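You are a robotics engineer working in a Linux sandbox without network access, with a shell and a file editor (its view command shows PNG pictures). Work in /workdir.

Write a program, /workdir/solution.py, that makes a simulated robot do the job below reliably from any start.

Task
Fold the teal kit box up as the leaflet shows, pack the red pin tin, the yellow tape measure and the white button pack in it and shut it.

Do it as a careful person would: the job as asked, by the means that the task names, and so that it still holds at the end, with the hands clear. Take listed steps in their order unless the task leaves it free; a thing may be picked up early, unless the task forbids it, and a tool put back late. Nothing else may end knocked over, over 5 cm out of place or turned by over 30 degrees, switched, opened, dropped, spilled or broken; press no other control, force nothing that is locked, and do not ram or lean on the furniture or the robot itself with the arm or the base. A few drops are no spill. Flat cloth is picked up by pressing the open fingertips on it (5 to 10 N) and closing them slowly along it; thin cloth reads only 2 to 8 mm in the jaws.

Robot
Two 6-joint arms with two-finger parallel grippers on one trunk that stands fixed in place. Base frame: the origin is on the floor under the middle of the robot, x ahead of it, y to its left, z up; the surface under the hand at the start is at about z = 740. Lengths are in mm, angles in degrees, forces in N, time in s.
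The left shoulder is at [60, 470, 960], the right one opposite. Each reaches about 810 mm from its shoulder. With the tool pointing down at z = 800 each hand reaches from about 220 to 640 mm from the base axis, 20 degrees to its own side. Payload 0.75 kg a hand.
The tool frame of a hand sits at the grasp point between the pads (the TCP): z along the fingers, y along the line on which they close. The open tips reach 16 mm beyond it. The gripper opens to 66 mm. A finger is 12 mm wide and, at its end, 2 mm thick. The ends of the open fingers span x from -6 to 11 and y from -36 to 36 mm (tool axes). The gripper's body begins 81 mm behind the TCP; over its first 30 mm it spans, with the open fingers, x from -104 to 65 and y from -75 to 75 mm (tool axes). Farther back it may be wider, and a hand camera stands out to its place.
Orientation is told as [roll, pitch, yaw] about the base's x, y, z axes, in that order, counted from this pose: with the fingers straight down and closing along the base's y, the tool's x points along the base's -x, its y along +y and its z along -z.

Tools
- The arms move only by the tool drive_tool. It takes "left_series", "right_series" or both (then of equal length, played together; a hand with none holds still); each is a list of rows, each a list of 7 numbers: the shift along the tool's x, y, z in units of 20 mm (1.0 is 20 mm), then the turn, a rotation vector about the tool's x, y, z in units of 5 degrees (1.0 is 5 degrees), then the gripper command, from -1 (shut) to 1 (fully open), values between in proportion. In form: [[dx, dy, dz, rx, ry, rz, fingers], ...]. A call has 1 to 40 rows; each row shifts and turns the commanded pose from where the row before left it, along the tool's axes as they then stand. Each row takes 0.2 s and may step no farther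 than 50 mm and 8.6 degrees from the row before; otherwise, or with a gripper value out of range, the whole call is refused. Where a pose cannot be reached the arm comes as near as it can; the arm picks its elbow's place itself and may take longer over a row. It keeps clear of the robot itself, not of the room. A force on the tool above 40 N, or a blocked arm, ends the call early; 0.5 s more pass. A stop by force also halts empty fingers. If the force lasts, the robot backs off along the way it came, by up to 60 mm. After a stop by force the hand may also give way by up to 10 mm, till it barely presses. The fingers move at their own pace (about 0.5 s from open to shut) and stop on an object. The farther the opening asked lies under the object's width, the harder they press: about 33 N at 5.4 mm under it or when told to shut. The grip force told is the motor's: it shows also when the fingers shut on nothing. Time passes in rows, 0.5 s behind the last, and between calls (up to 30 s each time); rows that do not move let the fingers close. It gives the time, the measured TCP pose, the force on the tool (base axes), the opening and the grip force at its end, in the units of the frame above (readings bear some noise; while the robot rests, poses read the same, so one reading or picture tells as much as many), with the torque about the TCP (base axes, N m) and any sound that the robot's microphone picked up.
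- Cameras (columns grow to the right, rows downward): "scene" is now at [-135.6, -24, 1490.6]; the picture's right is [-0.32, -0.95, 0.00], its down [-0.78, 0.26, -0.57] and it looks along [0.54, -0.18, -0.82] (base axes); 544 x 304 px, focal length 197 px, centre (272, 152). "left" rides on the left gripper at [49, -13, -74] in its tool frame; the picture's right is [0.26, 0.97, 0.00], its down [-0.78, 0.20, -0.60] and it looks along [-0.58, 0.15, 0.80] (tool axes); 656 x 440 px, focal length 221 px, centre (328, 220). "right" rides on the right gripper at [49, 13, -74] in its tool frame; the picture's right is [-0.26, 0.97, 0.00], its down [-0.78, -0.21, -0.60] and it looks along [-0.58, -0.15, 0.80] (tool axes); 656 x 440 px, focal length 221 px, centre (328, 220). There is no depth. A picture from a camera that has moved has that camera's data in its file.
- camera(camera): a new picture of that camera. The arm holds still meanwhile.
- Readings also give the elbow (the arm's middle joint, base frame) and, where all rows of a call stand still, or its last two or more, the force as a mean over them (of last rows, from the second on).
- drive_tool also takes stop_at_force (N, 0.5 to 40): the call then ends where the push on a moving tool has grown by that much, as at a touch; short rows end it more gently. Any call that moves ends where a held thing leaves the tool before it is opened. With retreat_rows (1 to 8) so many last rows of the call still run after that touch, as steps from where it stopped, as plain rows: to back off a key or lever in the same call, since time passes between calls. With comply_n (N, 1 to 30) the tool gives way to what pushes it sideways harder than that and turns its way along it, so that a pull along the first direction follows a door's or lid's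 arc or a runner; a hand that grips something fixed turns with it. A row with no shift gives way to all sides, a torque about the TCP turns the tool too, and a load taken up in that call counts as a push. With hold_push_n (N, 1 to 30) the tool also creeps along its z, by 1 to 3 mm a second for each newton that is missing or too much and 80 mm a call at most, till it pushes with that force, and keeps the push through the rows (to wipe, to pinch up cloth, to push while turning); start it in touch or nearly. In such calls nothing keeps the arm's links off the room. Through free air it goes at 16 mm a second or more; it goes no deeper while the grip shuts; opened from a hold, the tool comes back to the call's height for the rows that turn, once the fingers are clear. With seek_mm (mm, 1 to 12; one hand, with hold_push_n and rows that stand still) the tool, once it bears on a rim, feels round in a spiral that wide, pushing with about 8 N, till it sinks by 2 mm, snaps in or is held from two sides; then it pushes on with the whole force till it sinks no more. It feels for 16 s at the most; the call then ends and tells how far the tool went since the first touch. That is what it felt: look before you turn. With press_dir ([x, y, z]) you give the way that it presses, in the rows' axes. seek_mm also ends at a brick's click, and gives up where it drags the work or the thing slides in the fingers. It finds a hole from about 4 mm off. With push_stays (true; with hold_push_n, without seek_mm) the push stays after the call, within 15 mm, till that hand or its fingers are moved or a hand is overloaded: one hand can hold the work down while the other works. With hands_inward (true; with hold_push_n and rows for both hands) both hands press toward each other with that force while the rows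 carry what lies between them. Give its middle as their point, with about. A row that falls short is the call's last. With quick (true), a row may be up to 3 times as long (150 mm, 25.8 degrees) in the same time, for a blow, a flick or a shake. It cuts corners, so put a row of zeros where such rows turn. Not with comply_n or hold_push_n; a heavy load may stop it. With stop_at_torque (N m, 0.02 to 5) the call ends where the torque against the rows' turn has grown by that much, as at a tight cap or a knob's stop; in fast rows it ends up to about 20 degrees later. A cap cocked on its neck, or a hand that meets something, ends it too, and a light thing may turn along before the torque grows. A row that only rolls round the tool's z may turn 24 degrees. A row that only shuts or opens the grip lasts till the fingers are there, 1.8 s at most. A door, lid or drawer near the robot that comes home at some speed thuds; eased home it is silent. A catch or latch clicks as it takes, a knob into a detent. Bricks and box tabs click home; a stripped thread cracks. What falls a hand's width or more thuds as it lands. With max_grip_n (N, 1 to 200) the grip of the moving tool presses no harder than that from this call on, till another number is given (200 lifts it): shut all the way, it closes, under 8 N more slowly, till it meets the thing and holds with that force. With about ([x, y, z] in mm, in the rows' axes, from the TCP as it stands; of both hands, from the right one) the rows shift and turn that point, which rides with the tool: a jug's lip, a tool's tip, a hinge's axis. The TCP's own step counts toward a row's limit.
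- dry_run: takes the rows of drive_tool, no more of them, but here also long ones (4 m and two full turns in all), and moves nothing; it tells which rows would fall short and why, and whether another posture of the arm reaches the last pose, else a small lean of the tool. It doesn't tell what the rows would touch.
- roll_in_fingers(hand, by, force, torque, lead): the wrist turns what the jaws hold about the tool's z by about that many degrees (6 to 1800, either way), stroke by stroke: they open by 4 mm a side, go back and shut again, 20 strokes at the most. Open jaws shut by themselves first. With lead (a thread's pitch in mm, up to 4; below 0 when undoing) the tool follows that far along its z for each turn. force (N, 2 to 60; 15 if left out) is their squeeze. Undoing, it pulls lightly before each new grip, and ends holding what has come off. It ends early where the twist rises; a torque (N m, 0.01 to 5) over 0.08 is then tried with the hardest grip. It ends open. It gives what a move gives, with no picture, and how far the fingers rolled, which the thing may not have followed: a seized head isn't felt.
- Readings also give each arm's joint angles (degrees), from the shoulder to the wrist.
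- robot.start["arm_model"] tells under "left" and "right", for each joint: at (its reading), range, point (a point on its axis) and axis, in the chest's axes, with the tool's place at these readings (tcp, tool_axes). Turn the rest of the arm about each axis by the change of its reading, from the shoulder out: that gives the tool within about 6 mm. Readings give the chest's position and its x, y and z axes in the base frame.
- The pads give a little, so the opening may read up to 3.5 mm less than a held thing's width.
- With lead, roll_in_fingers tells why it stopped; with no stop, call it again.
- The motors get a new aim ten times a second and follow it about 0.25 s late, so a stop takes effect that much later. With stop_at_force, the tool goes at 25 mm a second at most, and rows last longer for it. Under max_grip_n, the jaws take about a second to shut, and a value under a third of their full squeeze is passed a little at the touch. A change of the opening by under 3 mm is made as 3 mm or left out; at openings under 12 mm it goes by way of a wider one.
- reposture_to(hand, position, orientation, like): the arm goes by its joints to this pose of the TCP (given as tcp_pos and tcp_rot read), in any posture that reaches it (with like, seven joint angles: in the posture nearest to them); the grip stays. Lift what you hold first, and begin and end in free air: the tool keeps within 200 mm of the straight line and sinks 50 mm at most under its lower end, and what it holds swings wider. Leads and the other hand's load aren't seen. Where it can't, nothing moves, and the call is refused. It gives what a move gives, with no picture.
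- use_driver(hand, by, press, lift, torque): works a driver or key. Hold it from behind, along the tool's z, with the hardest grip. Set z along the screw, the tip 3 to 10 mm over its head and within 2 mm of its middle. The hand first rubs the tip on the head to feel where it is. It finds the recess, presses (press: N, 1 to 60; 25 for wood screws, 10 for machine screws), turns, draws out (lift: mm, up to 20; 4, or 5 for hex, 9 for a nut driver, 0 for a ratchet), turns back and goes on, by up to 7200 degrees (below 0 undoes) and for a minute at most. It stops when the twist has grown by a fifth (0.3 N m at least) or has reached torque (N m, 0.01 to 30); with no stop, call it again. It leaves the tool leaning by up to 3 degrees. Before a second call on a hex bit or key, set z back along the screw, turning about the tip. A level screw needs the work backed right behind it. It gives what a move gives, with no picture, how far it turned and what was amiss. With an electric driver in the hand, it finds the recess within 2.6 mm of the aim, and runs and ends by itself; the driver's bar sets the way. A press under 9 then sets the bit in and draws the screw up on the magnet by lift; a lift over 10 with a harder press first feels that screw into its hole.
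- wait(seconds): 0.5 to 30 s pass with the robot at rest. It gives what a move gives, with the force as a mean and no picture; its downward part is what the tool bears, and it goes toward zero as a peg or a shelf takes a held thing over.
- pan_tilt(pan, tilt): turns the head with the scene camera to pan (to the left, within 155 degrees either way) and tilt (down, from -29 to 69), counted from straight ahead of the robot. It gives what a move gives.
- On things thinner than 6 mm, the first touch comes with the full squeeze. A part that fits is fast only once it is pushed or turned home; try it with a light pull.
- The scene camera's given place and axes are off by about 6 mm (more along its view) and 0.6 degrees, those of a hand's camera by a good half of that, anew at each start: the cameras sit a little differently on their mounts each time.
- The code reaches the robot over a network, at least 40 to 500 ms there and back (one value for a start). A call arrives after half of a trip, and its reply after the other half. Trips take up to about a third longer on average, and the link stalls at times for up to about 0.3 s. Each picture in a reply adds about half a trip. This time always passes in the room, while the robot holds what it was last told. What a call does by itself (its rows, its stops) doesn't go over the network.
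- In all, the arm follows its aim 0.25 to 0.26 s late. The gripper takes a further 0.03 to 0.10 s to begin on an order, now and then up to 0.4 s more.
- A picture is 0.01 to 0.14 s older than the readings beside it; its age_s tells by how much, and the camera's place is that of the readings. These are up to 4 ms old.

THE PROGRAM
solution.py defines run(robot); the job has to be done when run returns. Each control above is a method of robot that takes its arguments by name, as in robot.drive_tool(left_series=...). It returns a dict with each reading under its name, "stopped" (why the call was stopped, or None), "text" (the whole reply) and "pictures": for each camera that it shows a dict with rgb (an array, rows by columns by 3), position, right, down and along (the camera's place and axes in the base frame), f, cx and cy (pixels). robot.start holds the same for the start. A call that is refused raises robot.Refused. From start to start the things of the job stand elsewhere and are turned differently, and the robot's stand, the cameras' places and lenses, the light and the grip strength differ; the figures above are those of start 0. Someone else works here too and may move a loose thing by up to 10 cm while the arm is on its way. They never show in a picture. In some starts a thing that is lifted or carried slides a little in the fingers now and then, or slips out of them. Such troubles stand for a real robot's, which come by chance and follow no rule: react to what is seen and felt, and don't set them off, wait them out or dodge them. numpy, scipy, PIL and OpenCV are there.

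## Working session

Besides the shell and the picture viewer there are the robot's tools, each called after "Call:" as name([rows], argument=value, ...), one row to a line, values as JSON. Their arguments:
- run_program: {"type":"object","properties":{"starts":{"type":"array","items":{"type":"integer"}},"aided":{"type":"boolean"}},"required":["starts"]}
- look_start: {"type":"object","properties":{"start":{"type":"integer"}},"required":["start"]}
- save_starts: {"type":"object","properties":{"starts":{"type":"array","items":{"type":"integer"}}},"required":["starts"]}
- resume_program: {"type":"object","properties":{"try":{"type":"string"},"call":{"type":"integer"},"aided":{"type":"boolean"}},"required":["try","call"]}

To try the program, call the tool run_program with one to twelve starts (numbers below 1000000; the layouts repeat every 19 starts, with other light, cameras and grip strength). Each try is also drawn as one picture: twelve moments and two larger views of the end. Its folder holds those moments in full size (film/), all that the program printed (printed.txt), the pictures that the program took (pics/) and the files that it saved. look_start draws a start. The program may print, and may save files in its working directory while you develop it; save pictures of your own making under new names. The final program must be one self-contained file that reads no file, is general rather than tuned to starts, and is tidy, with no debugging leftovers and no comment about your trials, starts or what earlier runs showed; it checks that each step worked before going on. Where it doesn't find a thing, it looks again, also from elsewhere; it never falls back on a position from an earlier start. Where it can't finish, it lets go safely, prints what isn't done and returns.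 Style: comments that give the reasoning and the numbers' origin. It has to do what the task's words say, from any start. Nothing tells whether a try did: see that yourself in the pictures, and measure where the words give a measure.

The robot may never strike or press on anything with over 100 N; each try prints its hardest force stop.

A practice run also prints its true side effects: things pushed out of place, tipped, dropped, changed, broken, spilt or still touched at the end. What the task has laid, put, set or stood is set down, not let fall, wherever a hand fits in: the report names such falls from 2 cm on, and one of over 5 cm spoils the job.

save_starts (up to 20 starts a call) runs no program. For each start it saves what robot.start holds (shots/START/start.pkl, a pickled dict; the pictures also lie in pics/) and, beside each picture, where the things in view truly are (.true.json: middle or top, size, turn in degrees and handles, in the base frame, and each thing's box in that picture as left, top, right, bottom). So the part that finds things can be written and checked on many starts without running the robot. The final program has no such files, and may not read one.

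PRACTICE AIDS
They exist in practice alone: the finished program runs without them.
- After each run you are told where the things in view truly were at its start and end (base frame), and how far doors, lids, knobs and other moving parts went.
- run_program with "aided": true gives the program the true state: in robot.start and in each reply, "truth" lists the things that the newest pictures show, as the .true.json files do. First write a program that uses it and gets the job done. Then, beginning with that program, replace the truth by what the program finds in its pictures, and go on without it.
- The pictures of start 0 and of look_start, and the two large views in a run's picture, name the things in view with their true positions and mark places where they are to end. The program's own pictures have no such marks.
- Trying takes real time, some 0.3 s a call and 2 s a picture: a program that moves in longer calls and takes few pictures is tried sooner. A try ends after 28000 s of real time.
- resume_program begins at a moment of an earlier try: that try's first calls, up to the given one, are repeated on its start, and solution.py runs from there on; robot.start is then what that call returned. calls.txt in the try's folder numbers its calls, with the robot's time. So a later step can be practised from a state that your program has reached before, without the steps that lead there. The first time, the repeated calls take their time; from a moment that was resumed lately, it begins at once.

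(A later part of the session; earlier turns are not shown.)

Call:
run_program(starts=[38,58,41,45,66,67,53,56,43,46,49,51], aided=true)

```text
start 38: the program ran to its end; ended at 1483 s after 872 calls; force stops 0; side effects: none; picture: runs/059_start38/film.png
truly, at the start (base frame, mm): teal kit box middle [278.0, 157.0, 741.0], turned 0.0 degrees; red pin tin middle [386.0, -134.0, 759.0], turned -176.0 degrees; teal kit box inside top [278.0, 159.0, 743.0], turned 0.0 degrees; yellow tape measure middle [388.0, -224.0, 758.0], turned 161.0 degrees; white button pack middle [389.0, -314.0, 759.0], turned 177.0 degrees; notions board middle [388.0, -224.0, 744.0], turned -179.0 degrees; teal kit box front wall middle [278.0, 55.0, 741.0], turned to -0.0 degrees (shut 90.0, open 0.0); teal kit box wall top middle [278.0, 26.0, 741.0], turned to -0.0 degrees (shut 90.0, open 0.0); teal kit box inner wall middle [278.0, -3.0, 741.0], turned to -0.0 degrees (shut 90.0, open 0.0); teal kit box right front ear middle [392.0, 55.0, 741.0], turned to -0.0 degrees (shut 90.0, open 0.0); teal kit box left front ear middle [163.0, 54.0, 741.0], turned to -0.0 degrees (shut 90.0, open 0.0); teal kit box right side middle [392.0, 157.0, 741.0], turned to 0.0 degrees (shut 90.0, open 0.0); teal kit box left side middle [163.0, 157.0, 741.0], turned to 0.0 degrees (shut 90.0, open 0.0); teal kit box back wall middle [278.0, 259.0, 741.0], turned to -0.0 degrees (shut 90.0, open 0.0); box leaflet middle [583.0, 127.0, 873.0], turned -91.0 degrees; teal kit box right back ear middle [392.0, 259.0, 741.0], turned to 0.0 degrees (shut 90.0, open 0.0)
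truly, at the end (base frame, mm): teal kit box middle [346.0, 116.0, 742.0], turned 6.0 degrees; red pin tin middle [386.0, -134.0, 759.0], turned -176.0 degrees; teal kit box inside top [345.0, 117.0, 743.0], turned 6.0 degrees; yellow tape measure middle [388.0, -224.0, 758.0], turned 161.0 degrees; white button pack middle [389.0, -314.0, 759.0], turned 177.0 degrees; teal kit box right back ear middle [399.0, 195.0, 768.0], turned to 88.6 degrees (shut 90.0, open 0.0); teal kit box left back ear middle [278.0, 181.0, 767.0], turned to 92.7 degrees (shut 90.0, open 0.0); teal kit box back wall middle [335.0, 217.0, 741.0], turned to -0.0 degrees (shut 90.0, open 0.0); teal kit box right side middle [435.0, 125.0, 767.0], turned to 88.8 degrees (shut 90.0, open 0.0); teal kit box left side middle [257.0, 107.0, 767.0], turned to 90.6 degrees (shut 90.0, open 0.0); teal kit box wall top middle [353.0, 43.0, 793.0], turned to 80.2 degrees (shut 90.0, open 0.0); teal kit box lid middle [325.0, 314.0, 741.0], turned to -0.0 degrees (shut 90.0, open 0.0); teal kit box inner wall middle [353.0, 46.0, 769.0], turned to 98.9 degrees (shut 90.0, open 0.0); teal kit box front wall middle [353.0, 39.0, 767.0], turned to 89.5 degrees (shut 90.0, open 0.0); teal kit box right front ear middle [413.0, 49.0, 768.0], turned to 89.6 degrees (shut 90.0, open 0.0); teal kit box right lid wing middle [428.0, 328.0, 742.0], turned to 0.6 degrees (shut 90.0, open 0.0)
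truly, parts that move: teal kit box front wall turns from 90 (shut) to 0 (open) degrees: -0 at the start, -0.1 to 90.8 on the way, 89.5 at the end; teal kit box wall top turns from 90 (shut) to 0 (open) degrees: -0 at the start, -0.1 to 109.8 on the way, 80.2 at the end; teal kit box inner wall turns from 90 (shut) to 0 (open) degrees: -0 at the start, -5.6 to 107.4 on the way, 98.9 at the end; teal kit box right front ear turns from 90 (shut) to 0 (open) degrees: -0 at the start, -31 to 166.6 on the way, 89.6 at the end; teal kit box left front ear turns from 90 (shut) to 0 (open) degrees: -0 at the start, -76.8 to 171.6 on the way, 89.6 at the end; teal kit box right side turns from 90 (shut) to 0 (open) degrees: 0 at the start, 0 to 147.9 on the way, 88.8 at the end; teal kit box left side turns from 90 (shut) to 0 (open) degrees: 0 at the start, 0 to 160.7 on the way, 90.6 at the end; teal kit box back wall turns from 90 (shut) to 0 (open) degrees: -0 at the start, -0.9 to 2.6 on the way, -0 at the end
failed in fold_flaps Failed('there is no room on the table for the next step') failed in stand_back Stopped('the right arm does not reach far enough') t 1483 wall 5172

start 58: the program ran to its end; ended at 2100 s after 979 calls; force stops 3, the hardest at 73 N; side effects: kb tape is still touched; picture: runs/059_start58/film.png
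truly, at the start (base frame, mm): teal kit box middle [302.0, 161.0, 741.0], turned 16.0 degrees; red pin tin middle [383.0, -234.0, 759.0], turned -62.0 degrees; teal kit box inside top [301.0, 163.0, 743.0], turned 16.0 degrees; yellow tape measure middle [465.0, -196.0, 758.0], turned -85.0 degrees; white button pack middle [546.0, -157.0, 759.0], turned -69.0 degrees; teal kit box inner wall middle [346.0, 8.0, 741.0], turned to -0.0 degrees (shut 90.0, open 0.0); notions board middle [465.0, -196.0, 744.0], turned -65.0 degrees; teal kit box wall top middle [338.0, 35.0, 741.0], turned to -0.0 degrees (shut 90.0, open 0.0); teal kit box left front ear middle [220.0, 31.0, 741.0], turned to -0.0 degrees (shut 90.0, open 0.0); teal kit box front wall middle [330.0, 63.0, 741.0], turned to -0.0 degrees (shut 90.0, open 0.0); teal kit box left side middle [192.0, 130.0, 741.0], turned to 0.0 degrees (shut 90.0, open 0.0); teal kit box back wall middle [274.0, 260.0, 741.0], turned to -0.0 degrees (shut 90.0, open 0.0); teal kit box left back ear middle [164.0, 228.0, 741.0], turned to 0.0 degrees (shut 90.0, open 0.0); teal kit box right side middle [412.0, 193.0, 741.0], turned to 0.0 degrees (shut 90.0, open 0.0); teal kit box right front ear middle [440.0, 94.0, 741.0], turned to -0.0 degrees (shut 90.0, open 0.0); box leaflet middle [563.0, 160.0, 873.0], turned -91.0 degrees
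truly, at the end (base frame, mm): teal kit box middle [348.0, 55.0, 741.0], turned -8.0 degrees; red pin tin middle [318.0, 88.0, 753.0], turned 82.0 degrees; teal kit box inside top [348.0, 57.0, 743.0], turned -8.0 degrees; yellow tape measure middle [462.0, -198.0, 842.0], turned -85.0 degrees; white button pack middle [545.0, -158.0, 759.0], turned -69.0 degrees; notions board middle [463.0, -197.0, 744.0], turned -65.0 degrees; teal kit box right front ear middle [431.0, -60.0, 766.0], turned to -4.5 degrees (shut 90.0, open 0.0); teal kit box inner wall middle [326.0, -102.0, 750.0], turned to -1.0 degrees (shut 90.0, open 0.0); teal kit box wall top middle [330.0, -75.0, 743.0], turned to 16.0 degrees (shut 90.0, open 0.0); teal kit box front wall middle [334.0, -46.0, 742.0], turned to 0.2 degrees (shut 90.0, open 0.0); teal kit box right side middle [443.0, 42.0, 766.0], turned to 74.8 degrees (shut 90.0, open 0.0); teal kit box lid flap middle [378.0, 270.0, 891.0], turned to 61.5 degrees (shut 90.0, open 0.0); teal kit box left front ear middle [220.0, -31.0, 742.0], turned to 0.2 degrees (shut 90.0, open 0.0); teal kit box right back ear middle [425.0, 116.0, 774.0], turned to 93.8 degrees (shut 90.0, open 0.0); teal kit box left lid wing middle [286.0, 223.0, 840.0], turned to 89.2 degrees (shut 90.0, open 0.0); teal kit box lid middle [371.0, 222.0, 823.0], turned to 0.3 degrees (shut 90.0, open 0.0)
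truly, parts that move: teal kit box inner wall turns from 90 (shut) to 0 (open) degrees: -0 at the start, -4.3 to 13.1 on the way, -1 at the end; teal kit box wall top turns from 90 (shut) to 0 (open) degrees: -0 at the start, -0.1 to 54.9 on the way, 16 at the end; teal kit box left front ear turns from 90 (shut) to 0 (open) degrees: -0 at the start, -0 to 0.7 on the way, 0.2 at the end; teal kit box front wall turns from 90 (shut) to 0 (open) degrees: -0 at the start, -5.5 to 4.3 on the way, 0.2 at the end; teal kit box left side turns from 90 (shut) to 0 (open) degrees: 0 at the start, 0 to 0.8 on the way, 0 at the end; teal kit box back wall turns from 90 (shut) to 0 (open) degrees: -0 at the start, -1.2 to 99.1 on the way, 41.6 at the end; teal kit box left back ear turns from 90 (shut) to 0 (open) degrees: 0 at the start, 0 to 0.7 on the way, 0 at the end; teal kit box right side turns from 90 (shut) to 0 (open) degrees: 0 at the start, 0 to 144 on the way, 74.8 at the end
failed in fold_sides Failed('there is no room on the table for the next step') failed in fold_ears Failed('there is no room on the table for the next step') failed in lock_front Failed('the front wall does not lock') failed in pack_all RuntimeError('time cap') t 2098 wall 6662

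start 41: the program ran to its end; ended at 2101 s after 1139 calls; force stops 5, the hardest at 59 N; side effects: kit box lid is still touched; picture: runs/059_start41/film.png
truly, at the start (base frame, mm): teal kit box middle [342.0, 57.0, 741.0], turned 18.0 degrees; red pin tin middle [393.0, -222.0, 759.0], turned -77.0 degrees; teal kit box inside top [342.0, 59.0, 743.0], turned 18.0 degrees; yellow tape measure middle [482.0, -206.0, 758.0], turned -100.0 degrees; white button pack middle [570.0, -191.0, 759.0], turned -84.0 degrees; notions board middle [482.0, -206.0, 744.0], turned -80.0 degrees; teal kit box back wall middle [311.0, 155.0, 741.0], turned to -0.0 degrees (shut 90.0, open 0.0); teal kit box right back ear middle [421.0, 189.0, 741.0], turned to 0.0 degrees (shut 90.0, open 0.0); teal kit box right side middle [452.0, 92.0, 741.0], turned to 0.0 degrees (shut 90.0, open 0.0); teal kit box left back ear middle [202.0, 119.0, 741.0], turned to 0.0 degrees (shut 90.0, open 0.0); teal kit box left side middle [233.0, 22.0, 741.0], turned to 0.0 degrees (shut 90.0, open 0.0); teal kit box lid middle [282.0, 247.0, 741.0], turned to 0.0 degrees (shut 90.0, open 0.0); teal kit box front wall middle [374.0, -40.0, 741.0], turned to -0.0 degrees (shut 90.0, open 0.0); teal kit box right lid wing middle [380.0, 282.0, 741.0], turned to 0.0 degrees (shut 90.0, open 0.0); teal kit box inner wall middle [391.0, -95.0, 741.0], turned to -0.0 degrees (shut 90.0, open 0.0); box leaflet middle [618.0, 110.0, 873.0], turned -93.0 degrees
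truly, at the end (base frame, mm): teal kit box middle [356.0, -8.0, 742.0], turned -5.0 degrees; red pin tin middle [326.0, 25.0, 753.0], turned -95.0 degrees; teal kit box inside top [356.0, -6.0, 743.0], turned -5.0 degrees; yellow tape measure middle [338.0, -34.0, 753.0], turned 119.0 degrees; white button pack middle [569.0, -190.0, 759.0], turned -84.0 degrees; teal kit box back wall middle [363.0, 73.0, 767.0], turned to 80.1 degrees (shut 90.0, open 0.0); teal kit box right side middle [453.0, -17.0, 766.0], turned to 70.9 degrees (shut 90.0, open 0.0); teal kit box right back ear middle [433.0, 57.0, 775.0], turned to 93.3 degrees (shut 90.0, open 0.0); teal kit box lid middle [364.0, 85.0, 863.0], turned to 4.0 degrees (shut 90.0, open 0.0); teal kit box front wall middle [347.0, -110.0, 743.0], turned to 2.0 degrees (shut 90.0, open 0.0); teal kit box left side middle [242.0, 3.0, 741.0], turned to 0.1 degrees (shut 90.0, open 0.0); teal kit box left back ear middle [251.0, 104.0, 742.0], turned to 0.0 degrees (shut 90.0, open 0.0); teal kit box right lid wing middle [446.0, 58.0, 868.0], turned to 93.7 degrees (shut 90.0, open 0.0); teal kit box wall top middle [344.0, -138.0, 745.0], turned to 17.5 degrees (shut 90.0, open 0.0); teal kit box left lid wing middle [278.0, 73.0, 868.0], turned to 88.0 degrees (shut 90.0, open 0.0); teal kit box right front ear middle [445.0, -119.0, 765.0], turned to -4.0 degrees (shut 90.0, open 0.0)
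truly, parts that move: teal kit box back wall turns from 90 (shut) to 0 (open) degrees: -0 at the start, -0.9 to 98.8 on the way, 80.1 at the end; teal kit box right back ear turns from 90 (shut) to 0 (open) degrees: 0 at the start, -16 to 172 on the way, 93.3 at the end; teal kit box right side turns from 90 (shut) to 0 (open) degrees: 0 at the start, 0 to 144.2 on the way, 70.9 at the end; teal kit box left back ear turns from 90 (shut) to 0 (open) degrees: 0 at the start, 0 to 5.5 on the way, 0 at the end; teal kit box left side turns from 90 (shut) to 0 (open) degrees: 0 at the start, 0 to 3.2 on the way, 0.1 at the end; teal kit box lid turns from 90 (shut) to 0 (open) degrees: 0 at the start, -1.5 to 13.9 on the way, 4 at the end; teal kit box front wall turns from 90 (shut) to 0 (open) degrees: -0 at the start, -5.7 to 4.4 on the way, 2 at the end; teal kit box right lid wing turns from 90 (shut) to 0 (open) degrees: 0 at the start, 0 to 165.9 on the way, 93.7 at the end
failed in fold_sides Failed('the near flap does not come off the table') failed in fold_ears Failed('the near back ear does not stay folded') failed in lock_front Failed('the front wall does not lock') failed in pack_all Failed('the white button pack does not stay in sight') failed in shut RuntimeError('time cap') t 2099 wall 6772

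start 45: the program ran to its end; ended at 1972 s after 1127 calls; force stops 6, the hardest at 49 N; side effects: kit box left front ear is still touched; picture: runs/059_start45/film.png
truly, at the start (base frame, mm): teal kit box middle [293.0, 81.0, 741.0], turned -5.0 degrees; red pin tin middle [333.0, -176.0, 759.0], turned -122.0 degrees; teal kit box inside top [293.0, 83.0, 743.0], turned -5.0 degrees; yellow tape measure middle [406.0, -228.0, 758.0], turned -145.0 degrees; white button pack middle [480.0, -280.0, 759.0], turned -129.0 degrees; teal kit box front wall middle [284.0, -21.0, 741.0], turned to -0.0 degrees (shut 90.0, open 0.0); teal kit box wall top middle [282.0, -49.0, 741.0], turned to -0.0 degrees (shut 90.0, open 0.0); notions board middle [406.0, -228.0, 744.0], turned -125.0 degrees; teal kit box inner wall middle [280.0, -78.0, 741.0], turned to -0.0 degrees (shut 90.0, open 0.0); teal kit box right front ear middle [399.0, -31.0, 741.0], turned to -0.0 degrees (shut 90.0, open 0.0); teal kit box right side middle [407.0, 72.0, 741.0], turned to 0.0 degrees (shut 90.0, open 0.0); teal kit box left side middle [179.0, 91.0, 741.0], turned to 0.0 degrees (shut 90.0, open 0.0); teal kit box back wall middle [302.0, 183.0, 741.0], turned to -0.0 degrees (shut 90.0, open 0.0); teal kit box right back ear middle [416.0, 173.0, 741.0], turned to 0.0 degrees (shut 90.0, open 0.0); teal kit box left back ear middle [188.0, 192.0, 741.0], turned to 0.0 degrees (shut 90.0, open 0.0); box leaflet middle [567.0, 159.0, 873.0], turned -87.0 degrees
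truly, at the end (base frame, mm): teal kit box middle [306.0, 230.0, 742.0], turned -20.0 degrees; red pin tin middle [333.0, -177.0, 759.0], turned -122.0 degrees; teal kit box inside top [306.0, 232.0, 743.0], turned -20.0 degrees; yellow tape measure middle [406.0, -228.0, 758.0], turned -145.0 degrees; white button pack middle [480.0, -280.0, 759.0], turned -129.0 degrees; teal kit box front wall middle [271.0, 134.0, 742.0], turned to 0.1 degrees (shut 90.0, open 0.0); teal kit box left back ear middle [267.0, 320.0, 773.0], turned to 93.8 degrees (shut 90.0, open 0.0); teal kit box right front ear middle [358.0, 102.0, 767.0], turned to -0.2 degrees (shut 90.0, open 0.0); teal kit box wall top middle [261.0, 107.0, 742.0], turned to 14.7 degrees (shut 90.0, open 0.0); teal kit box left front ear middle [185.0, 165.0, 767.0], turned to 7.2 degrees (shut 90.0, open 0.0); teal kit box right side middle [393.0, 199.0, 767.0], turned to 81.3 degrees (shut 90.0, open 0.0); teal kit box inner wall middle [252.0, 81.0, 749.0], turned to -1.2 degrees (shut 90.0, open 0.0); teal kit box left side middle [216.0, 262.0, 767.0], turned to 76.9 degrees (shut 90.0, open 0.0); teal kit box back wall middle [340.0, 326.0, 742.0], turned to -0.0 degrees (shut 90.0, open 0.0); teal kit box left lid wing middle [296.0, 449.0, 761.0], turned to 94.0 degrees (shut 90.0, open 0.0); teal kit box right back ear middle [391.0, 277.0, 771.0], turned to 91.0 degrees (shut 90.0, open 0.0)
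truly, parts that move: teal kit box front wall turns from 90 (shut) to 0 (open) degrees: -0 at the start, -4.4 to 2.2 on the way, 0.1 at the end; teal kit box wall top turns from 90 (shut) to 0 (open) degrees: -0 at the start, -0.1 to 53.3 on the way, 14.7 at the end; teal kit box inner wall turns from 90 (shut) to 0 (open) degrees: -0 at the start, -4.4 to 13.2 on the way, -1.2 at the end; teal kit box right front ear turns from 90 (shut) to 0 (open) degrees: -0 at the start, -14.1 to 3.8 on the way, -0.2 at the end; teal kit box right side turns from 90 (shut) to 0 (open) degrees: 0 at the start, 0 to 143 on the way, 81.3 at the end; teal kit box left side turns from 90 (shut) to 0 (open) degrees: 0 at the start, 0 to 160 on the way, 76.9 at the end; teal kit box back wall turns from 90 (shut) to 0 (open) degrees: -0 at the start, -0.8 to 3.9 on the way, -0 at the end; teal kit box right back ear turns from 90 (shut) to 0 (open) degrees: 0 at the start, -14 to 172 on the way, 91 at the end
failed in fold_ears Failed('there is no room on the table for the next step') failed in lock_front Failed('the front wall does not lock') failed in stand_back Failed('there is no room on the table for the next step') t 1972 wall 6722

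start 66: the program ran to its end; ended at 1806 s after 950 calls; force stops 1, the hardest at 40 N; side effects: none; picture: runs/059_start66/film.png
truly, at the start (base frame, mm): teal kit box middle [304.0, 22.0, 741.0], turned 27.0 degrees; red pin tin middle [278.0, -313.0, 759.0], turned -87.0 degrees; teal kit box inside top [303.0, 23.0, 743.0], turned 27.0 degrees; yellow tape measure middle [368.0, -312.0, 758.0], turned -110.0 degrees; white button pack middle [458.0, -311.0, 759.0], turned -94.0 degrees; teal kit box front wall middle [350.0, -69.0, 741.0], turned to -0.0 degrees (shut 90.0, open 0.0); teal kit box left side middle [202.0, -30.0, 741.0], turned to 0.0 degrees (shut 90.0, open 0.0); teal kit box left front ear middle [249.0, -121.0, 741.0], turned to -0.0 degrees (shut 90.0, open 0.0); teal kit box wall top middle [364.0, -95.0, 741.0], turned to -0.0 degrees (shut 90.0, open 0.0); teal kit box inner wall middle [376.0, -120.0, 741.0], turned to -0.0 degrees (shut 90.0, open 0.0); teal kit box back wall middle [257.0, 113.0, 741.0], turned to -0.0 degrees (shut 90.0, open 0.0); teal kit box left back ear middle [156.0, 60.0, 741.0], turned to 0.0 degrees (shut 90.0, open 0.0); teal kit box right side middle [406.0, 74.0, 741.0], turned to -0.0 degrees (shut 90.0, open 0.0); teal kit box right front ear middle [452.0, -17.0, 741.0], turned to -0.0 degrees (shut 90.0, open 0.0); teal kit box right back ear middle [360.0, 165.0, 741.0], turned to 0.0 degrees (shut 90.0, open 0.0); notions board middle [368.0, -312.0, 744.0], turned -90.0 degrees
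truly, at the end (base frame, mm): teal kit box inside top [339.0, 20.0, 743.0], turned -17.0 degrees; teal kit box wall top middle [317.0, -52.0, 792.0], turned to 94.0 degrees (shut 90.0, open 0.0); teal kit box back wall middle [361.0, 93.0, 767.0], turned to 87.7 degrees (shut 90.0, open 0.0); teal kit box front wall middle [316.0, -55.0, 767.0], turned to 89.5 degrees (shut 90.0, open 0.0); teal kit box inner wall middle [318.0, -48.0, 767.0], turned to 85.3 degrees (shut 90.0, open 0.0); teal kit box lid flap middle [319.0, -44.0, 765.0], turned to 84.7 degrees (shut 90.0, open 0.0); teal kit box lid middle [340.0, 25.0, 789.0], turned to 94.9 degrees (shut 90.0, open 0.0); teal kit box right side middle [424.0, -8.0, 767.0], turned to 89.8 degrees (shut 90.0, open 0.0); notions board middle [368.0, -312.0, 744.0], turned -90.0 degrees; teal kit box left side middle [253.0, 45.0, 767.0], turned to 90.2 degrees (shut 90.0, open 0.0); box leaflet middle [604.0, 34.0, 873.0], turned -89.0 degrees
truly, parts that move: teal kit box front wall turns from 90 (shut) to 0 (open) degrees: -0 at the start, -0.3 to 90.6 on the way, 89.5 at the end; teal kit box left side turns from 90 (shut) to 0 (open) degrees: 0 at the start, 0 to 160.7 on the way, 90.2 at the end; teal kit box left front ear turns from 90 (shut) to 0 (open) degrees: -0 at the start, -77.4 to 172 on the way, 89.6 at the end; teal kit box wall top turns from 90 (shut) to 0 (open) degrees: -0 at the start, -0.1 to 119.7 on the way, 94 at the end; teal kit box inner wall turns from 90 (shut) to 0 (open) degrees: -0 at the start, -0.2 to 106.9 on the way, 85.3 at the end; teal kit box back wall turns from 90 (shut) to 0 (open) degrees: -0 at the start, -1 to 90.6 on the way, 87.7 at the end; teal kit box left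 back ear turns from 90 (shut) to 0 (open) degrees: 0 at the start, -77.3 to 172 on the way, 89.5 at the end; teal kit box right side turns from 90 (shut) to 0 (open) degrees: -0 at the start, -0 to 151.3 on the way, 89.8 at the end
done t 1806 wall 6621

start 67: the program ran to its end; ended at 1958 s after 1158 calls; force stops 27, the hardest at 58 N; side effects: none; picture: runs/059_start67/film.png
truly, at the start (base frame, mm): teal kit box middle [273.0, 165.0, 741.0], turned -20.0 degrees; red pin tin middle [479.0, -141.0, 759.0], turned 123.0 degrees; teal kit box inside top [273.0, 167.0, 743.0], turned -20.0 degrees; yellow tape measure middle [402.0, -186.0, 758.0], turned 100.0 degrees; white button pack middle [324.0, -232.0, 759.0], turned 116.0 degrees; teal kit box right side middle [380.0, 125.0, 741.0], turned to 0.0 degrees (shut 90.0, open 0.0); box leaflet middle [577.0, 161.0, 873.0], turned -89.0 degrees; teal kit box right back ear middle [416.0, 220.0, 741.0], turned to 0.0 degrees (shut 90.0, open 0.0); teal kit box right front ear middle [344.0, 29.0, 741.0], turned to -0.0 degrees (shut 90.0, open 0.0); teal kit box back wall middle [308.0, 261.0, 741.0], turned to -0.0 degrees (shut 90.0, open 0.0); teal kit box front wall middle [237.0, 69.0, 741.0], turned to -0.0 degrees (shut 90.0, open 0.0); teal kit box right lid wing middle [441.0, 318.0, 741.0], turned to 0.0 degrees (shut 90.0, open 0.0); teal kit box wall top middle [227.0, 42.0, 741.0], turned to -0.0 degrees (shut 90.0, open 0.0); teal kit box lid middle [342.0, 352.0, 741.0], turned to 0.0 degrees (shut 90.0, open 0.0); teal kit box inner wall middle [217.0, 15.0, 741.0], turned to -0.0 degrees (shut 90.0, open 0.0); teal kit box left side middle [165.0, 205.0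, 741.0], turned to -0.0 degrees (shut 90.0, open 0.0)
truly, at the end (base frame, mm): teal kit box middle [303.0, -8.0, 741.0], turned 6.0 degrees; red pin tin middle [485.0, -153.0, 759.0], turned 121.0 degrees; teal kit box inside top [303.0, -7.0, 743.0], turned 6.0 degrees; yellow tape measure middle [405.0, -195.0, 758.0], turned 98.0 degrees; white button pack middle [324.0, -236.0, 759.0], turned 113.0 degrees; teal kit box right back ear middle [367.0, 70.0, 776.0], turned to 93.8 degrees (shut 90.0, open 0.0); teal kit box inner wall middle [313.0, -100.0, 793.0], turned to 10.5 degrees (shut 90.0, open 0.0); teal kit box right lid wing middle [366.0, 202.0, 761.0], turned to 91.8 degrees (shut 90.0, open 0.0); teal kit box left side middle [211.0, -18.0, 767.0], turned to 81.1 degrees (shut 90.0, open 0.0); teal kit box lid middle [283.0, 190.0, 742.0], turned to -0.0 degrees (shut 90.0, open 0.0); teal kit box right side middle [401.0, 2.0, 765.0], turned to 68.7 degrees (shut 90.0, open 0.0); teal kit box back wall middle [293.0, 94.0, 742.0], turned to 0.0 degrees (shut 90.0, open 0.0); teal kit box left back ear middle [202.0, 84.0, 767.0], turned to 2.6 degrees (shut 90.0, open 0.0); teal kit box wall top middle [315.0, -122.0, 776.0], turned to 94.0 degrees (shut 90.0, open 0.0); teal kit box front wall middle [313.0, -105.0, 757.0], turned to 38.2 degrees (shut 90.0, open 0.0); teal kit box lid flap middle [274.0, 282.0, 742.0], turned to 0.4 degrees (shut 90.0, open 0.0)
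truly, parts that move: teal kit box right side turns from 90 (shut) to 0 (open) degrees: 0 at the start, 0 to 147.7 on the way, 68.7 at the end; teal kit box right back ear turns from 90 (shut) to 0 (open) degrees: 0 at the start, -26 to 172 on the way, 93.8 at the end; teal kit box right front ear turns from 90 (shut) to 0 (open) degrees: -0 at the start, -28.2 to -0 on the way, -10.7 at the end; teal kit box back wall turns from 90 (shut) to 0 (open) degrees: -0 at the start, -7.8 to 2.8 on the way, 0 at the end; teal kit box front wall turns from 90 (shut) to 0 (open) degrees: -0 at the start, -0 to 90.7 on the way, 38.2 at the end; teal kit box right lid wing turns from 90 (shut) to 0 (open) degrees: 0 at the start, 0 to 163.6 on the way, 91.8 at the end; teal kit box wall top turns from 90 (shut) to 0 (open) degrees: -0 at the start, -0.1 to 158 on the way, 94 at the end; teal kit box lid turns from 90 (shut) to 0 (open) degrees: 0 at the start, -0.3 to 11.7 on the way, -0 at the end
failed in fold_ears Failed('there is no room on the table for the next step') failed in lock_front Failed('the front wall does not lock') failed in fold_flaps Failed('there is no room on the table for the next step') failed in stand_back Failed('there is no room on the table for the next step') t 1958 wall 6895

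start 53: the program ran to its end; ended at 1479 s after 790 calls; force stops 12, the hardest at 64 N; side effects: none; picture: runs/059_start53/film.png
truly, at the start (base frame, mm): teal kit box middle [285.0, 55.0, 741.0], turned 11.0 degrees; red pin tin middle [458.0, -137.0, 759.0], turned -176.0 degrees; teal kit box inside top [285.0, 56.0, 743.0], turned 11.0 degrees; yellow tape measure middle [460.0, -227.0, 758.0], turned 161.0 degrees; white button pack middle [462.0, -317.0, 759.0], turned 177.0 degrees; notions board middle [460.0, -227.0, 744.0], turned -179.0 degrees; teal kit box inner wall middle [316.0, -102.0, 741.0], turned to -0.0 degrees (shut 90.0, open 0.0); teal kit box wall top middle [311.0, -74.0, 741.0], turned to -0.0 degrees (shut 90.0, open 0.0); teal kit box front wall middle [305.0, -46.0, 741.0], turned to -0.0 degrees (shut 90.0, open 0.0); teal kit box left side middle [173.0, 32.0, 741.0], turned to 0.0 degrees (shut 90.0, open 0.0); teal kit box right side middle [398.0, 77.0, 741.0], turned to 0.0 degrees (shut 90.0, open 0.0); teal kit box back wall middle [266.0, 155.0, 741.0], turned to -0.0 degrees (shut 90.0, open 0.0); teal kit box left front ear middle [193.0, -68.0, 741.0], turned to -0.0 degrees (shut 90.0, open 0.0); teal kit box right front ear middle [417.0, -24.0, 741.0], turned to -0.0 degrees (shut 90.0, open 0.0); teal kit box left back ear middle [153.0, 132.0, 741.0], turned to 0.0 degrees (shut 90.0, open 0.0); teal kit box right back ear middle [378.0, 176.0, 741.0], turned to 0.0 degrees (shut 90.0, open 0.0)
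truly, at the end (base frame, mm): teal kit box middle [312.0, 246.0, 742.0], turned 8.0 degrees; red pin tin middle [459.0, -143.0, 759.0], turned -168.0 degrees; teal kit box inside top [312.0, 248.0, 743.0], turned 8.0 degrees; teal kit box lid middle [285.0, 444.0, 741.0], turned to 0.0 degrees (shut 90.0, open 0.0); teal kit box lid flap middle [272.0, 535.0, 742.0], turned to 0.1 degrees (shut 90.0, open 0.0); teal kit box right lid wing middle [387.0, 461.0, 742.0], turned to 0.1 degrees (shut 90.0, open 0.0); teal kit box back wall middle [298.0, 348.0, 742.0], turned to -0.0 degrees (shut 90.0, open 0.0); teal kit box left lid wing middle [181.0, 432.0, 742.0], turned to 0.2 degrees (shut 90.0, open 0.0); teal kit box inner wall middle [332.0, 103.0, 768.0], turned to 1.0 degrees (shut 90.0, open 0.0); teal kit box right back ear middle [368.0, 335.0, 772.0], turned to 75.0 degrees (shut 90.0, open 0.0); teal kit box wall top middle [330.0, 118.0, 745.0], turned to 56.3 degrees (shut 90.0, open 0.0); teal kit box left front ear middle [222.0, 134.0, 766.0], turned to -29.1 degrees (shut 90.0, open 0.0); teal kit box front wall middle [326.0, 145.0, 742.0], turned to 0.0 degrees (shut 90.0, open 0.0); teal kit box right front ear middle [422.0, 158.0, 766.0], turned to -4.9 degrees (shut 90.0, open 0.0); teal kit box right side middle [405.0, 259.0, 767.0], turned to 78.1 degrees (shut 90.0, open 0.0); teal kit box left side middle [223.0, 234.0, 767.0], turned to 87.3 degrees (shut 90.0, open 0.0)
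truly, parts that move: teal kit box inner wall turns from 90 (shut) to 0 (open) degrees: -0 at the start, -0 to 13 on the way, 1 at the end; teal kit box wall top turns from 90 (shut) to 0 (open) degrees: -0 at the start, -0.1 to 115.9 on the way, 56.3 at the end; teal kit box front wall turns from 90 (shut) to 0 (open) degrees: -0 at the start, -0.6 to 4.5 on the way, 0 at the end; teal kit box left side turns from 90 (shut) to 0 (open) degrees: 0 at the start, 0 to 155 on the way, 87.3 at the end; teal kit box right side turns from 90 (shut) to 0 (open) degrees: 0 at the start, 0 to 146.2 on the way, 78.1 at the end; teal kit box back wall turns from 90 (shut) to 0 (open) degrees: -0 at the start, -0.2 to 11.6 on the way, -0 at the end; teal kit box left front ear turns from 90 (shut) to 0 (open) degrees: -0 at the start, -50.4 to -0 on the way, -29.1 at the end; teal kit box right front ear turns from 90 (shut) to 0 (open) degrees: -0 at the start, -20.8 to 0.7 on the way, -4.9 at the end
failed in fold_ears Failed('there is no room on the table for the next step') failed in lock_front Failed('there is no room on the table for the next step') failed in fold_flaps Failed('there is no room on the table for the next step') failed in stand_back Failed('there is no room on the table for the next step') t 1479 wall 5109

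start 56: the program ran to its end; ended at 1469 s after 901 calls; force stops 14, the hardest at 65 N; side effects: kit box inner is still touched; kit box is still touched; picture: runs/059_start56/film.png
truly, at the start (base frame, mm): teal kit box middle [282.0, 136.0, 741.0], turned -15.0 degrees; red pin tin middle [473.0, -210.0, 759.0], turned 66.0 degrees; teal kit box inside top [282.0, 137.0, 743.0], turned -15.0 degrees; yellow tape measure middle [393.0, -169.0, 758.0], turned 43.0 degrees; white button pack middle [313.0, -129.0, 759.0], turned 59.0 degrees; teal kit box right side middle [393.0, 105.0, 741.0], turned to 0.0 degrees (shut 90.0, open 0.0); notions board middle [393.0, -169.0, 744.0], turned 63.0 degrees; teal kit box front wall middle [255.0, 37.0, 741.0], turned to -0.0 degrees (shut 90.0, open 0.0); teal kit box right front ear middle [365.0, 7.0, 741.0], turned to -0.0 degrees (shut 90.0, open 0.0); teal kit box back wall middle [309.0, 234.0, 741.0], turned to -0.0 degrees (shut 90.0, open 0.0); teal kit box right back ear middle [419.0, 204.0, 741.0], turned to 0.0 degrees (shut 90.0, open 0.0); teal kit box wall top middle [247.0, 9.0, 741.0], turned to -0.0 degrees (shut 90.0, open 0.0); box leaflet middle [581.0, 205.0, 873.0], turned -86.0 degrees; teal kit box inner wall middle [240.0, -18.0, 741.0], turned to -0.0 degrees (shut 90.0, open 0.0); teal kit box left side middle [171.0, 166.0, 741.0], turned to 0.0 degrees (shut 90.0, open 0.0); teal kit box left back ear middle [198.0, 264.0, 741.0], turned to 0.0 degrees (shut 90.0, open 0.0)
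truly, at the end (base frame, mm): teal kit box middle [344.0, 115.0, 741.0], turned 16.0 degrees; red pin tin middle [476.0, -217.0, 759.0], turned 71.0 degrees; teal kit box inside top [343.0, 117.0, 743.0], turned 16.0 degrees; yellow tape measure middle [393.0, -184.0, 758.0], turned 48.0 degrees; white button pack middle [309.0, -150.0, 759.0], turned 64.0 degrees; teal kit box inner wall middle [371.0, 23.0, 747.0], turned to 24.9 degrees (shut 90.0, open 0.0); teal kit box front wall middle [373.0, 17.0, 744.0], turned to 5.5 degrees (shut 90.0, open 0.0); teal kit box wall top middle [379.0, -4.0, 748.0], turned to 154.3 degrees (shut 90.0, open 0.0); teal kit box right front ear middle [475.0, 51.0, 765.0], turned to -32.1 degrees (shut 90.0, open 0.0); teal kit box right side middle [433.0, 141.0, 767.0], turned to 82.7 degrees (shut 90.0, open 0.0); teal kit box left front ear middle [263.0, -16.0, 742.0], turned to 0.5 degrees (shut 90.0, open 0.0); teal kit box right back ear middle [385.0, 201.0, 770.0], turned to 94.1 degrees (shut 90.0, open 0.0); teal kit box left side middle [234.0, 83.0, 742.0], turned to 0.1 degrees (shut 90.0, open 0.0); teal kit box back wall middle [315.0, 213.0, 741.0], turned to -0.0 degrees (shut 90.0, open 0.0); notions board middle [393.0, -184.0, 744.0], turned 68.0 degrees; teal kit box right lid wing middle [387.0, 339.0, 742.0], turned to 0.2 degrees (shut 90.0, open 0.0)
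truly, parts that move: teal kit box right side turns from 90 (shut) to 0 (open) degrees: 0 at the start, 0 to 158.6 on the way, 82.7 at the end; teal kit box front wall turns from 90 (shut) to 0 (open) degrees: -0 at the start, -0.9 to 80.2 on the way, 5.5 at the end; teal kit box right front ear turns from 90 (shut) to 0 (open) degrees: -0 at the start, -68.9 to -0 on the way, -32.1 at the end; teal kit box back wall turns from 90 (shut) to 0 (open) degrees: -0 at the start, -0.8 to 1.2 on the way, -0 at the end; teal kit box right back ear turns from 90 (shut) to 0 (open) degrees: 0 at the start, -68.9 to 172 on the way, 94.1 at the end; teal kit box wall top turns from 90 (shut) to 0 (open) degrees: -0 at the start, -0.1 to 159.1 on the way, 154.3 at the end; teal kit box inner wall turns from 90 (shut) to 0 (open) degrees: -0 at the start, -0 to 25.5 on the way, 24.9 at the end; teal kit box left side turns from 90 (shut) to 0 (open) degrees: 0 at the start, 0 to 0.1 on the way, 0.1 at the end
failed in fold_sides Failed('the near flap does not come off the table') failed in fold_ears Failed('the near back ear does not stay folded') failed in lock_front Failed('there is no room on the table for the next step') failed in fold_flaps Stopped('the right hand was stopped on its way') failed in stand_back Stopped('the right hand was stopped on its way') t 1469 wall 5176

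start 43: the program ran to its end; ended at 927 s after 467 calls; force stops 0; side effects: none; picture: runs/059_start43/film.png
truly, at the start (base frame, mm): teal kit box middle [403.0, 144.0, 741.0], turned -7.0 degrees; red pin tin middle [632.0, -187.0, 759.0], turned 81.0 degrees; teal kit box inside top [403.0, 146.0, 743.0], turned -7.0 degrees; yellow tape measure middle [544.0, -169.0, 758.0], turned 58.0 degrees; white button pack middle [456.0, -151.0, 759.0], turned 74.0 degrees; teal kit box left side middle [289.0, 159.0, 741.0], turned to 0.0 degrees (shut 90.0, open 0.0); teal kit box inner wall middle [382.0, -14.0, 741.0], turned to -0.0 degrees (shut 90.0, open 0.0); teal kit box left front ear middle [276.0, 57.0, 741.0], turned to -0.0 degrees (shut 90.0, open 0.0); teal kit box front wall middle [390.0, 43.0, 741.0], turned to -0.0 degrees (shut 90.0, open 0.0); notions board middle [544.0, -169.0, 744.0], turned 78.0 degrees; teal kit box wall top middle [386.0, 14.0, 741.0], turned to -0.0 degrees (shut 90.0, open 0.0); teal kit box left back ear middle [302.0, 260.0, 741.0], turned to 0.0 degrees (shut 90.0, open 0.0); teal kit box back wall middle [416.0, 245.0, 741.0], turned to -0.0 degrees (shut 90.0, open 0.0); teal kit box right front ear middle [503.0, 28.0, 741.0], turned to -0.0 degrees (shut 90.0, open 0.0); teal kit box right side middle [516.0, 129.0, 741.0], turned to 0.0 degrees (shut 90.0, open 0.0); teal kit box right back ear middle [529.0, 230.0, 741.0], turned to 0.0 degrees (shut 90.0, open 0.0)
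truly, at the end (base frame, mm): teal kit box middle [387.0, 133.0, 742.0], turned 0.0 degrees; red pin tin middle [632.0, -187.0, 759.0], turned 81.0 degrees; yellow tape measure middle [544.0, -169.0, 758.0], turned 58.0 degrees; white button pack middle [456.0, -151.0, 759.0], turned 74.0 degrees; teal kit box lid middle [385.0, 332.0, 742.0], turned to -0.0 degrees (shut 90.0, open 0.0); teal kit box lid flap middle [385.0, 424.0, 742.0], turned to 0.1 degrees (shut 90.0, open 0.0); teal kit box left lid wing middle [281.0, 334.0, 742.0], turned to 0.2 degrees (shut 90.0, open 0.0); teal kit box right lid wing middle [489.0, 336.0, 742.0], turned to 0.7 degrees (shut 90.0, open 0.0); teal kit box left back ear middle [324.0, 204.0, 769.0], turned to 93.1 degrees (shut 90.0, open 0.0); teal kit box back wall middle [386.0, 235.0, 742.0], turned to 0.0 degrees (shut 90.0, open 0.0); teal kit box right back ear middle [451.0, 205.0, 771.0], turned to 92.5 degrees (shut 90.0, open 0.0); teal kit box left side middle [296.0, 132.0, 767.0], turned to 85.6 degrees (shut 90.0, open 0.0); teal kit box right side middle [480.0, 133.0, 767.0], turned to 80.8 degrees (shut 90.0, open 0.0); teal kit box left front ear middle [326.0, 60.0, 769.0], turned to 92.0 degrees (shut 90.0, open 0.0); teal kit box right front ear middle [452.0, 59.0, 771.0], turned to 88.5 degrees (shut 90.0, open 0.0); teal kit box inner wall middle [388.0, 20.0, 787.0], turned to 1.5 degrees (shut 90.0, open 0.0)
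truly, parts that move: teal kit box left side turns from 90 (shut) to 0 (open) degrees: 0 at the start, 0 to 160.9 on the way, 85.6 at the end; teal kit box inner wall turns from 90 (shut) to 0 (open) degrees: -0 at the start, -1.8 to 13.1 on the way, 1.5 at the end; teal kit box left front ear turns from 90 (shut) to 0 (open) degrees: -0 at the start, -77.8 to 169.3 on the way, 92 at the end; teal kit box front wall turns from 90 (shut) to 0 (open) degrees: -0 at the start, -0 to 69.1 on the way, 18.1 at the end; teal kit box wall top turns from 90 (shut) to 0 (open) degrees: -0 at the start, -0 to 158.1 on the way, 93 at the end; teal kit box left back ear turns from 90 (shut) to 0 (open) degrees: 0 at the start, -77.8 to 172 on the way, 93.1 at the end; teal kit box back wall turns from 90 (shut) to 0 (open) degrees: -0 at the start, -0.9 to 2 on the way, 0 at the end; teal kit box right front ear turns from 90 (shut) to 0 (open) degrees: -0 at the start, -11.7 to 164.7 on the way, 88.5 at the end
failed in lock_front Failed('there is no room on the table for the next step') failed in fold_flaps Stopped('the right hand was stopped on its way') failed in stand_back Stopped('the right hand was stopped on its way') t 926 wall 3307

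start 46: the program ran to its end; ended at 1911 s after 952 calls; force stops 1, the hardest at 40 N; side effects: none; picture: runs/059_start46/film.png
truly, at the start (base frame, mm): teal kit box middle [341.0, 162.0, 741.0], turned -5.0 degrees; red pin tin middle [404.0, -143.0, 759.0], turned 151.0 degrees; teal kit box inside top [341.0, 163.0, 743.0], turned -5.0 degrees; yellow tape measure middle [357.0, -219.0, 758.0], turned 128.0 degrees; white button pack middle [310.0, -296.0, 759.0], turned 144.0 degrees; teal kit box front wall middle [331.0, 60.0, 741.0], turned to -0.0 degrees (shut 90.0, open 0.0); teal kit box wall top middle [329.0, 31.0, 741.0], turned to -0.0 degrees (shut 90.0, open 0.0); teal kit box inner wall middle [326.0, 3.0, 741.0], turned to -0.0 degrees (shut 90.0, open 0.0); teal kit box right front ear middle [445.0, 49.0, 741.0], turned to -0.0 degrees (shut 90.0, open 0.0); teal kit box right side middle [455.0, 151.0, 741.0], turned to 0.0 degrees (shut 90.0, open 0.0); notions board middle [357.0, -219.0, 744.0], turned 148.0 degrees; teal kit box left side middle [226.0, 172.0, 741.0], turned to 0.0 degrees (shut 90.0, open 0.0); teal kit box back wall middle [350.0, 264.0, 741.0], turned to -0.0 degrees (shut 90.0, open 0.0); box leaflet middle [620.0, 153.0, 873.0], turned -91.0 degrees; teal kit box right back ear middle [464.0, 253.0, 741.0], turned to 0.0 degrees (shut 90.0, open 0.0); teal kit box left back ear middle [236.0, 273.0, 741.0], turned to 0.0 degrees (shut 90.0, open 0.0)
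truly, at the end (base frame, mm): teal kit box inside top [394.0, 52.0, 743.0], turned 2.0 degrees; teal kit box wall top middle [397.0, -23.0, 792.0], turned to 92.1 degrees (shut 90.0, open 0.0); teal kit box back wall middle [392.0, 128.0, 767.0], turned to 87.6 degrees (shut 90.0, open 0.0); teal kit box front wall middle [397.0, -26.0, 767.0], turned to 89.4 degrees (shut 90.0, open 0.0); notions board middle [362.0, -227.0, 744.0], turned 145.0 degrees; teal kit box inner wall middle [397.0, -19.0, 767.0], turned to 87.1 degrees (shut 90.0, open 0.0); teal kit box lid middle [394.0, 58.0, 790.0], turned to 94.4 degrees (shut 90.0, open 0.0); teal kit box right side middle [484.0, 53.0, 767.0], turned to 89.6 degrees (shut 90.0, open 0.0); teal kit box left side middle [305.0, 48.0, 767.0], turned to 89.6 degrees (shut 90.0, open 0.0); box leaflet middle [620.0, 153.0, 873.0], turned -91.0 degrees
truly, parts that move: teal kit box front wall turns from 90 (shut) to 0 (open) degrees: -0 at the start, -0.2 to 90.5 on the way, 89.4 at the end; teal kit box wall top turns from 90 (shut) to 0 (open) degrees: -0 at the start, -0 to 114.6 on the way, 92.1 at the end; teal kit box inner wall turns from 90 (shut) to 0 (open) degrees: -0 at the start, -4.8 to 108.4 on the way, 87.1 at the end; teal kit box right front ear turns from 90 (shut) to 0 (open) degrees: -0 at the start, -17.5 to 161.6 on the way, 89.6 at the end; teal kit box right side turns from 90 (shut) to 0 (open) degrees: 0 at the start, 0 to 144.9 on the way, 89.6 at the end; teal kit box left side turns from 90 (shut) to 0 (open) degrees: 0 at the start, 0 to 154 on the way, 89.6 at the end; teal kit box back wall turns from 90 (shut) to 0 (open) degrees: -0 at the start, -1 to 90.6 on the way, 87.6 at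 the end; teal kit box right back ear turns from 90 (shut) to 0 (open) degrees: 0 at the start, -17.6 to 172 on the way, 89.5 at the end
done t 1909 wall 6529

start 49: the program ran to its end; ended at 1024 s after 528 calls; force stops 0; side effects: none; picture: runs/059_start49/film.png
truly, at the start (base frame, mm): teal kit box middle [454.0, 84.0, 741.0], turned 8.0 degrees; red pin tin middle [412.0, -199.0, 759.0], turned -107.0 degrees; teal kit box inside top [453.0, 86.0, 743.0], turned 8.0 degrees; yellow tape measure middle [497.0, -230.0, 758.0], turned -130.0 degrees; white button pack middle [581.0, -262.0, 759.0], turned -114.0 degrees; notions board middle [497.0, -230.0, 744.0], turned -110.0 degrees; teal kit box inner wall middle [475.0, -74.0, 741.0], turned to -0.0 degrees (shut 90.0, open 0.0); teal kit box left side middle [340.0, 69.0, 741.0], turned to 0.0 degrees (shut 90.0, open 0.0); teal kit box wall top middle [471.0, -46.0, 741.0], turned to -0.0 degrees (shut 90.0, open 0.0); teal kit box left front ear middle [354.0, -33.0, 741.0], turned to -0.0 degrees (shut 90.0, open 0.0); teal kit box left back ear middle [327.0, 170.0, 741.0], turned to 0.0 degrees (shut 90.0, open 0.0); teal kit box front wall middle [467.0, -17.0, 741.0], turned to -0.0 degrees (shut 90.0, open 0.0); teal kit box back wall middle [440.0, 185.0, 741.0], turned to -0.0 degrees (shut 90.0, open 0.0); teal kit box right front ear middle [581.0, -2.0, 741.0], turned to -0.0 degrees (shut 90.0, open 0.0); teal kit box left lid wing middle [324.0, 271.0, 741.0], turned to 0.0 degrees (shut 90.0, open 0.0); teal kit box lid middle [427.0, 281.0, 741.0], turned to 0.0 degrees (shut 90.0, open 0.0)
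truly, at the end (base frame, mm): teal kit box middle [388.0, 71.0, 741.0], turned -10.0 degrees; red pin tin middle [412.0, -199.0, 759.0], turned -107.0 degrees; teal kit box inside top [389.0, 73.0, 743.0], turned -10.0 degrees; yellow tape measure middle [497.0, -230.0, 758.0], turned -130.0 degrees; white button pack middle [581.0, -262.0, 759.0], turned -114.0 degrees; teal kit box left lid wing middle [322.0, 289.0, 742.0], turned to 0.1 degrees (shut 90.0, open 0.0); teal kit box lid middle [424.0, 268.0, 741.0], turned to -0.0 degrees (shut 90.0, open 0.0); teal kit box inner wall middle [371.0, -24.0, 809.0], turned to 10.4 degrees (shut 90.0, open 0.0); teal kit box left back ear middle [342.0, 152.0, 766.0], turned to 94.2 degrees (shut 90.0, open 0.0); teal kit box lid flap middle [440.0, 359.0, 742.0], turned to 0.1 degrees (shut 90.0, open 0.0); teal kit box back wall middle [406.0, 172.0, 742.0], turned to 0.0 degrees (shut 90.0, open 0.0); teal kit box wall top middle [369.0, -36.0, 783.0], turned to 57.6 degrees (shut 90.0, open 0.0); teal kit box right back ear middle [463.0, 131.0, 769.0], turned to 93.9 degrees (shut 90.0, open 0.0); teal kit box right lid wing middle [526.0, 252.0, 742.0], turned to 0.5 degrees (shut 90.0, open 0.0); teal kit box front wall middle [372.0, -21.0, 761.0], turned to 48.4 degrees (shut 90.0, open 0.0); teal kit box right front ear middle [436.0, -13.0, 769.0], turned to 86.6 degrees (shut 90.0, open 0.0)
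truly, parts that move: teal kit box inner wall turns from 90 (shut) to 0 (open) degrees: -0 at the start, -0 to 24.7 on the way, 10.4 at the end; teal kit box left side turns from 90 (shut) to 0 (open) degrees: 0 at the start, 0 to 160.4 on the way, 91.5 at the end; teal kit box wall top turns from 90 (shut) to 0 (open) degrees: -0 at the start, -0 to 113.6 on the way, 57.6 at the end; teal kit box left front ear turns from 90 (shut) to 0 (open) degrees: -0 at the start, -76.3 to 170.8 on the way, 89.4 at the end; teal kit box left back ear turns from 90 (shut) to 0 (open) degrees: 0 at the start, -76.3 to 172 on the way, 94.2 at the end; teal kit box front wall turns from 90 (shut) to 0 (open) degrees: -0 at the start, -0 to 86.5 on the way, 48.4 at the end; teal kit box back wall turns from 90 (shut) to 0 (open) degrees: -0 at the start, -0.9 to 1.8 on the way, 0 at the end; teal kit box right front ear turns from 90 (shut) to 0 (open) degrees: -0 at the start, -23.2 to 160.3 on the way, 86.6 at the end
failed in lock_front Failed('there is no room on the table for the next step') failed in fold_flaps Stopped('the right hand was stopped on its way') failed in stand_back Stopped('the right arm does not reach far enough') t 1024 wall 3494

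start 51: the program ran to its end; ended at 1639 s after 846 calls; force stops 1, the hardest at 45 N; side effects: none; picture: runs/059_start51/film.png
truly, at the start (base frame, mm): teal kit box middle [374.0, 157.0, 741.0], turned 1.0 degrees; red pin tin middle [496.0, -124.0, 759.0], turned 105.0 degrees; teal kit box inside top [374.0, 159.0, 743.0], turned 1.0 degrees; yellow tape measure middle [408.0, -142.0, 758.0], turned 82.0 degrees; white button pack middle [320.0, -161.0, 759.0], turned 98.0 degrees; teal kit box back wall middle [372.0, 259.0, 741.0], turned to -0.0 degrees (shut 90.0, open 0.0); notions board middle [408.0, -142.0, 744.0], turned 102.0 degrees; teal kit box right side middle [488.0, 159.0, 741.0], turned to 0.0 degrees (shut 90.0, open 0.0); teal kit box left side middle [259.0, 155.0, 741.0], turned to 0.0 degrees (shut 90.0, open 0.0); teal kit box inner wall middle [376.0, -3.0, 741.0], turned to -0.0 degrees (shut 90.0, open 0.0); teal kit box right back ear middle [487.0, 260.0, 741.0], turned to 0.0 degrees (shut 90.0, open 0.0); teal kit box front wall middle [376.0, 55.0, 741.0], turned to -0.0 degrees (shut 90.0, open 0.0); teal kit box left back ear middle [258.0, 257.0, 741.0], turned to 0.0 degrees (shut 90.0, open 0.0); teal kit box wall top middle [376.0, 26.0, 741.0], turned to -0.0 degrees (shut 90.0, open 0.0); box leaflet middle [630.0, 180.0, 873.0], turned -90.0 degrees; teal kit box lid middle [371.0, 356.0, 741.0], turned to 0.0 degrees (shut 90.0, open 0.0)
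truly, at the end (base frame, mm): teal kit box inside top [391.0, 63.0, 743.0], turned -1.0 degrees; notions board middle [408.0, -142.0, 744.0], turned 102.0 degrees; teal kit box back wall middle [393.0, 139.0, 767.0], turned to 87.6 degrees (shut 90.0, open 0.0); teal kit box wall top middle [390.0, -13.0, 792.0], turned to 90.7 degrees (shut 90.0, open 0.0); teal kit box front wall middle [390.0, -16.0, 767.0], turned to 89.4 degrees (shut 90.0, open 0.0); teal kit box inner wall middle [390.0, -9.0, 767.0], turned to 88.5 degrees (shut 90.0, open 0.0); teal kit box lid flap middle [390.0, -4.0, 770.0], turned to 87.0 degrees (shut 90.0, open 0.0); teal kit box lid middle [391.0, 68.0, 792.0], turned to 92.8 degrees (shut 90.0, open 0.0); teal kit box left lid wing middle [307.0, 66.0, 772.0], turned to 89.8 degrees (shut 90.0, open 0.0); teal kit box right side middle [480.0, 60.0, 767.0], turned to 89.7 degrees (shut 90.0, open 0.0); teal kit box left side middle [302.0, 62.0, 767.0], turned to 89.7 degrees (shut 90.0, open 0.0); box leaflet middle [630.0, 180.0, 873.0], turned -90.0 degrees
truly, parts that move: teal kit box back wall turns from 90 (shut) to 0 (open) degrees: -0 at the start, -1.1 to 90.6 on the way, 87.6 at the end; teal kit box right side turns from 90 (shut) to 0 (open) degrees: 0 at the start, 0 to 147.4 on the way, 89.7 at the end; teal kit box left side turns from 90 (shut) to 0 (open) degrees: 0 at the start, 0 to 150.7 on the way, 89.7 at the end; teal kit box inner wall turns from 90 (shut) to 0 (open) degrees: -0 at the start, -3.7 to 108.1 on the way, 88.5 at the end; teal kit box right back ear turns from 90 (shut) to 0 (open) degrees: 0 at the start, -28 to 172 on the way, 90.3 at the end; teal kit box front wall turns from 90 (shut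) to 0 (open) degrees: -0 at the start, -0.3 to 90.5 on the way, 89.4 at the end; teal kit box left back ear turns from 90 (shut) to 0 (open) degrees: 0 at the start, -34 to 172 on the way, 90.2 at the end; teal kit box wall top turns from 90 (shut) to 0 (open) degrees: -0 at the start, -0.1 to 115.2 on the way, 90.7 at the end
done t 1638 wall 5778
```

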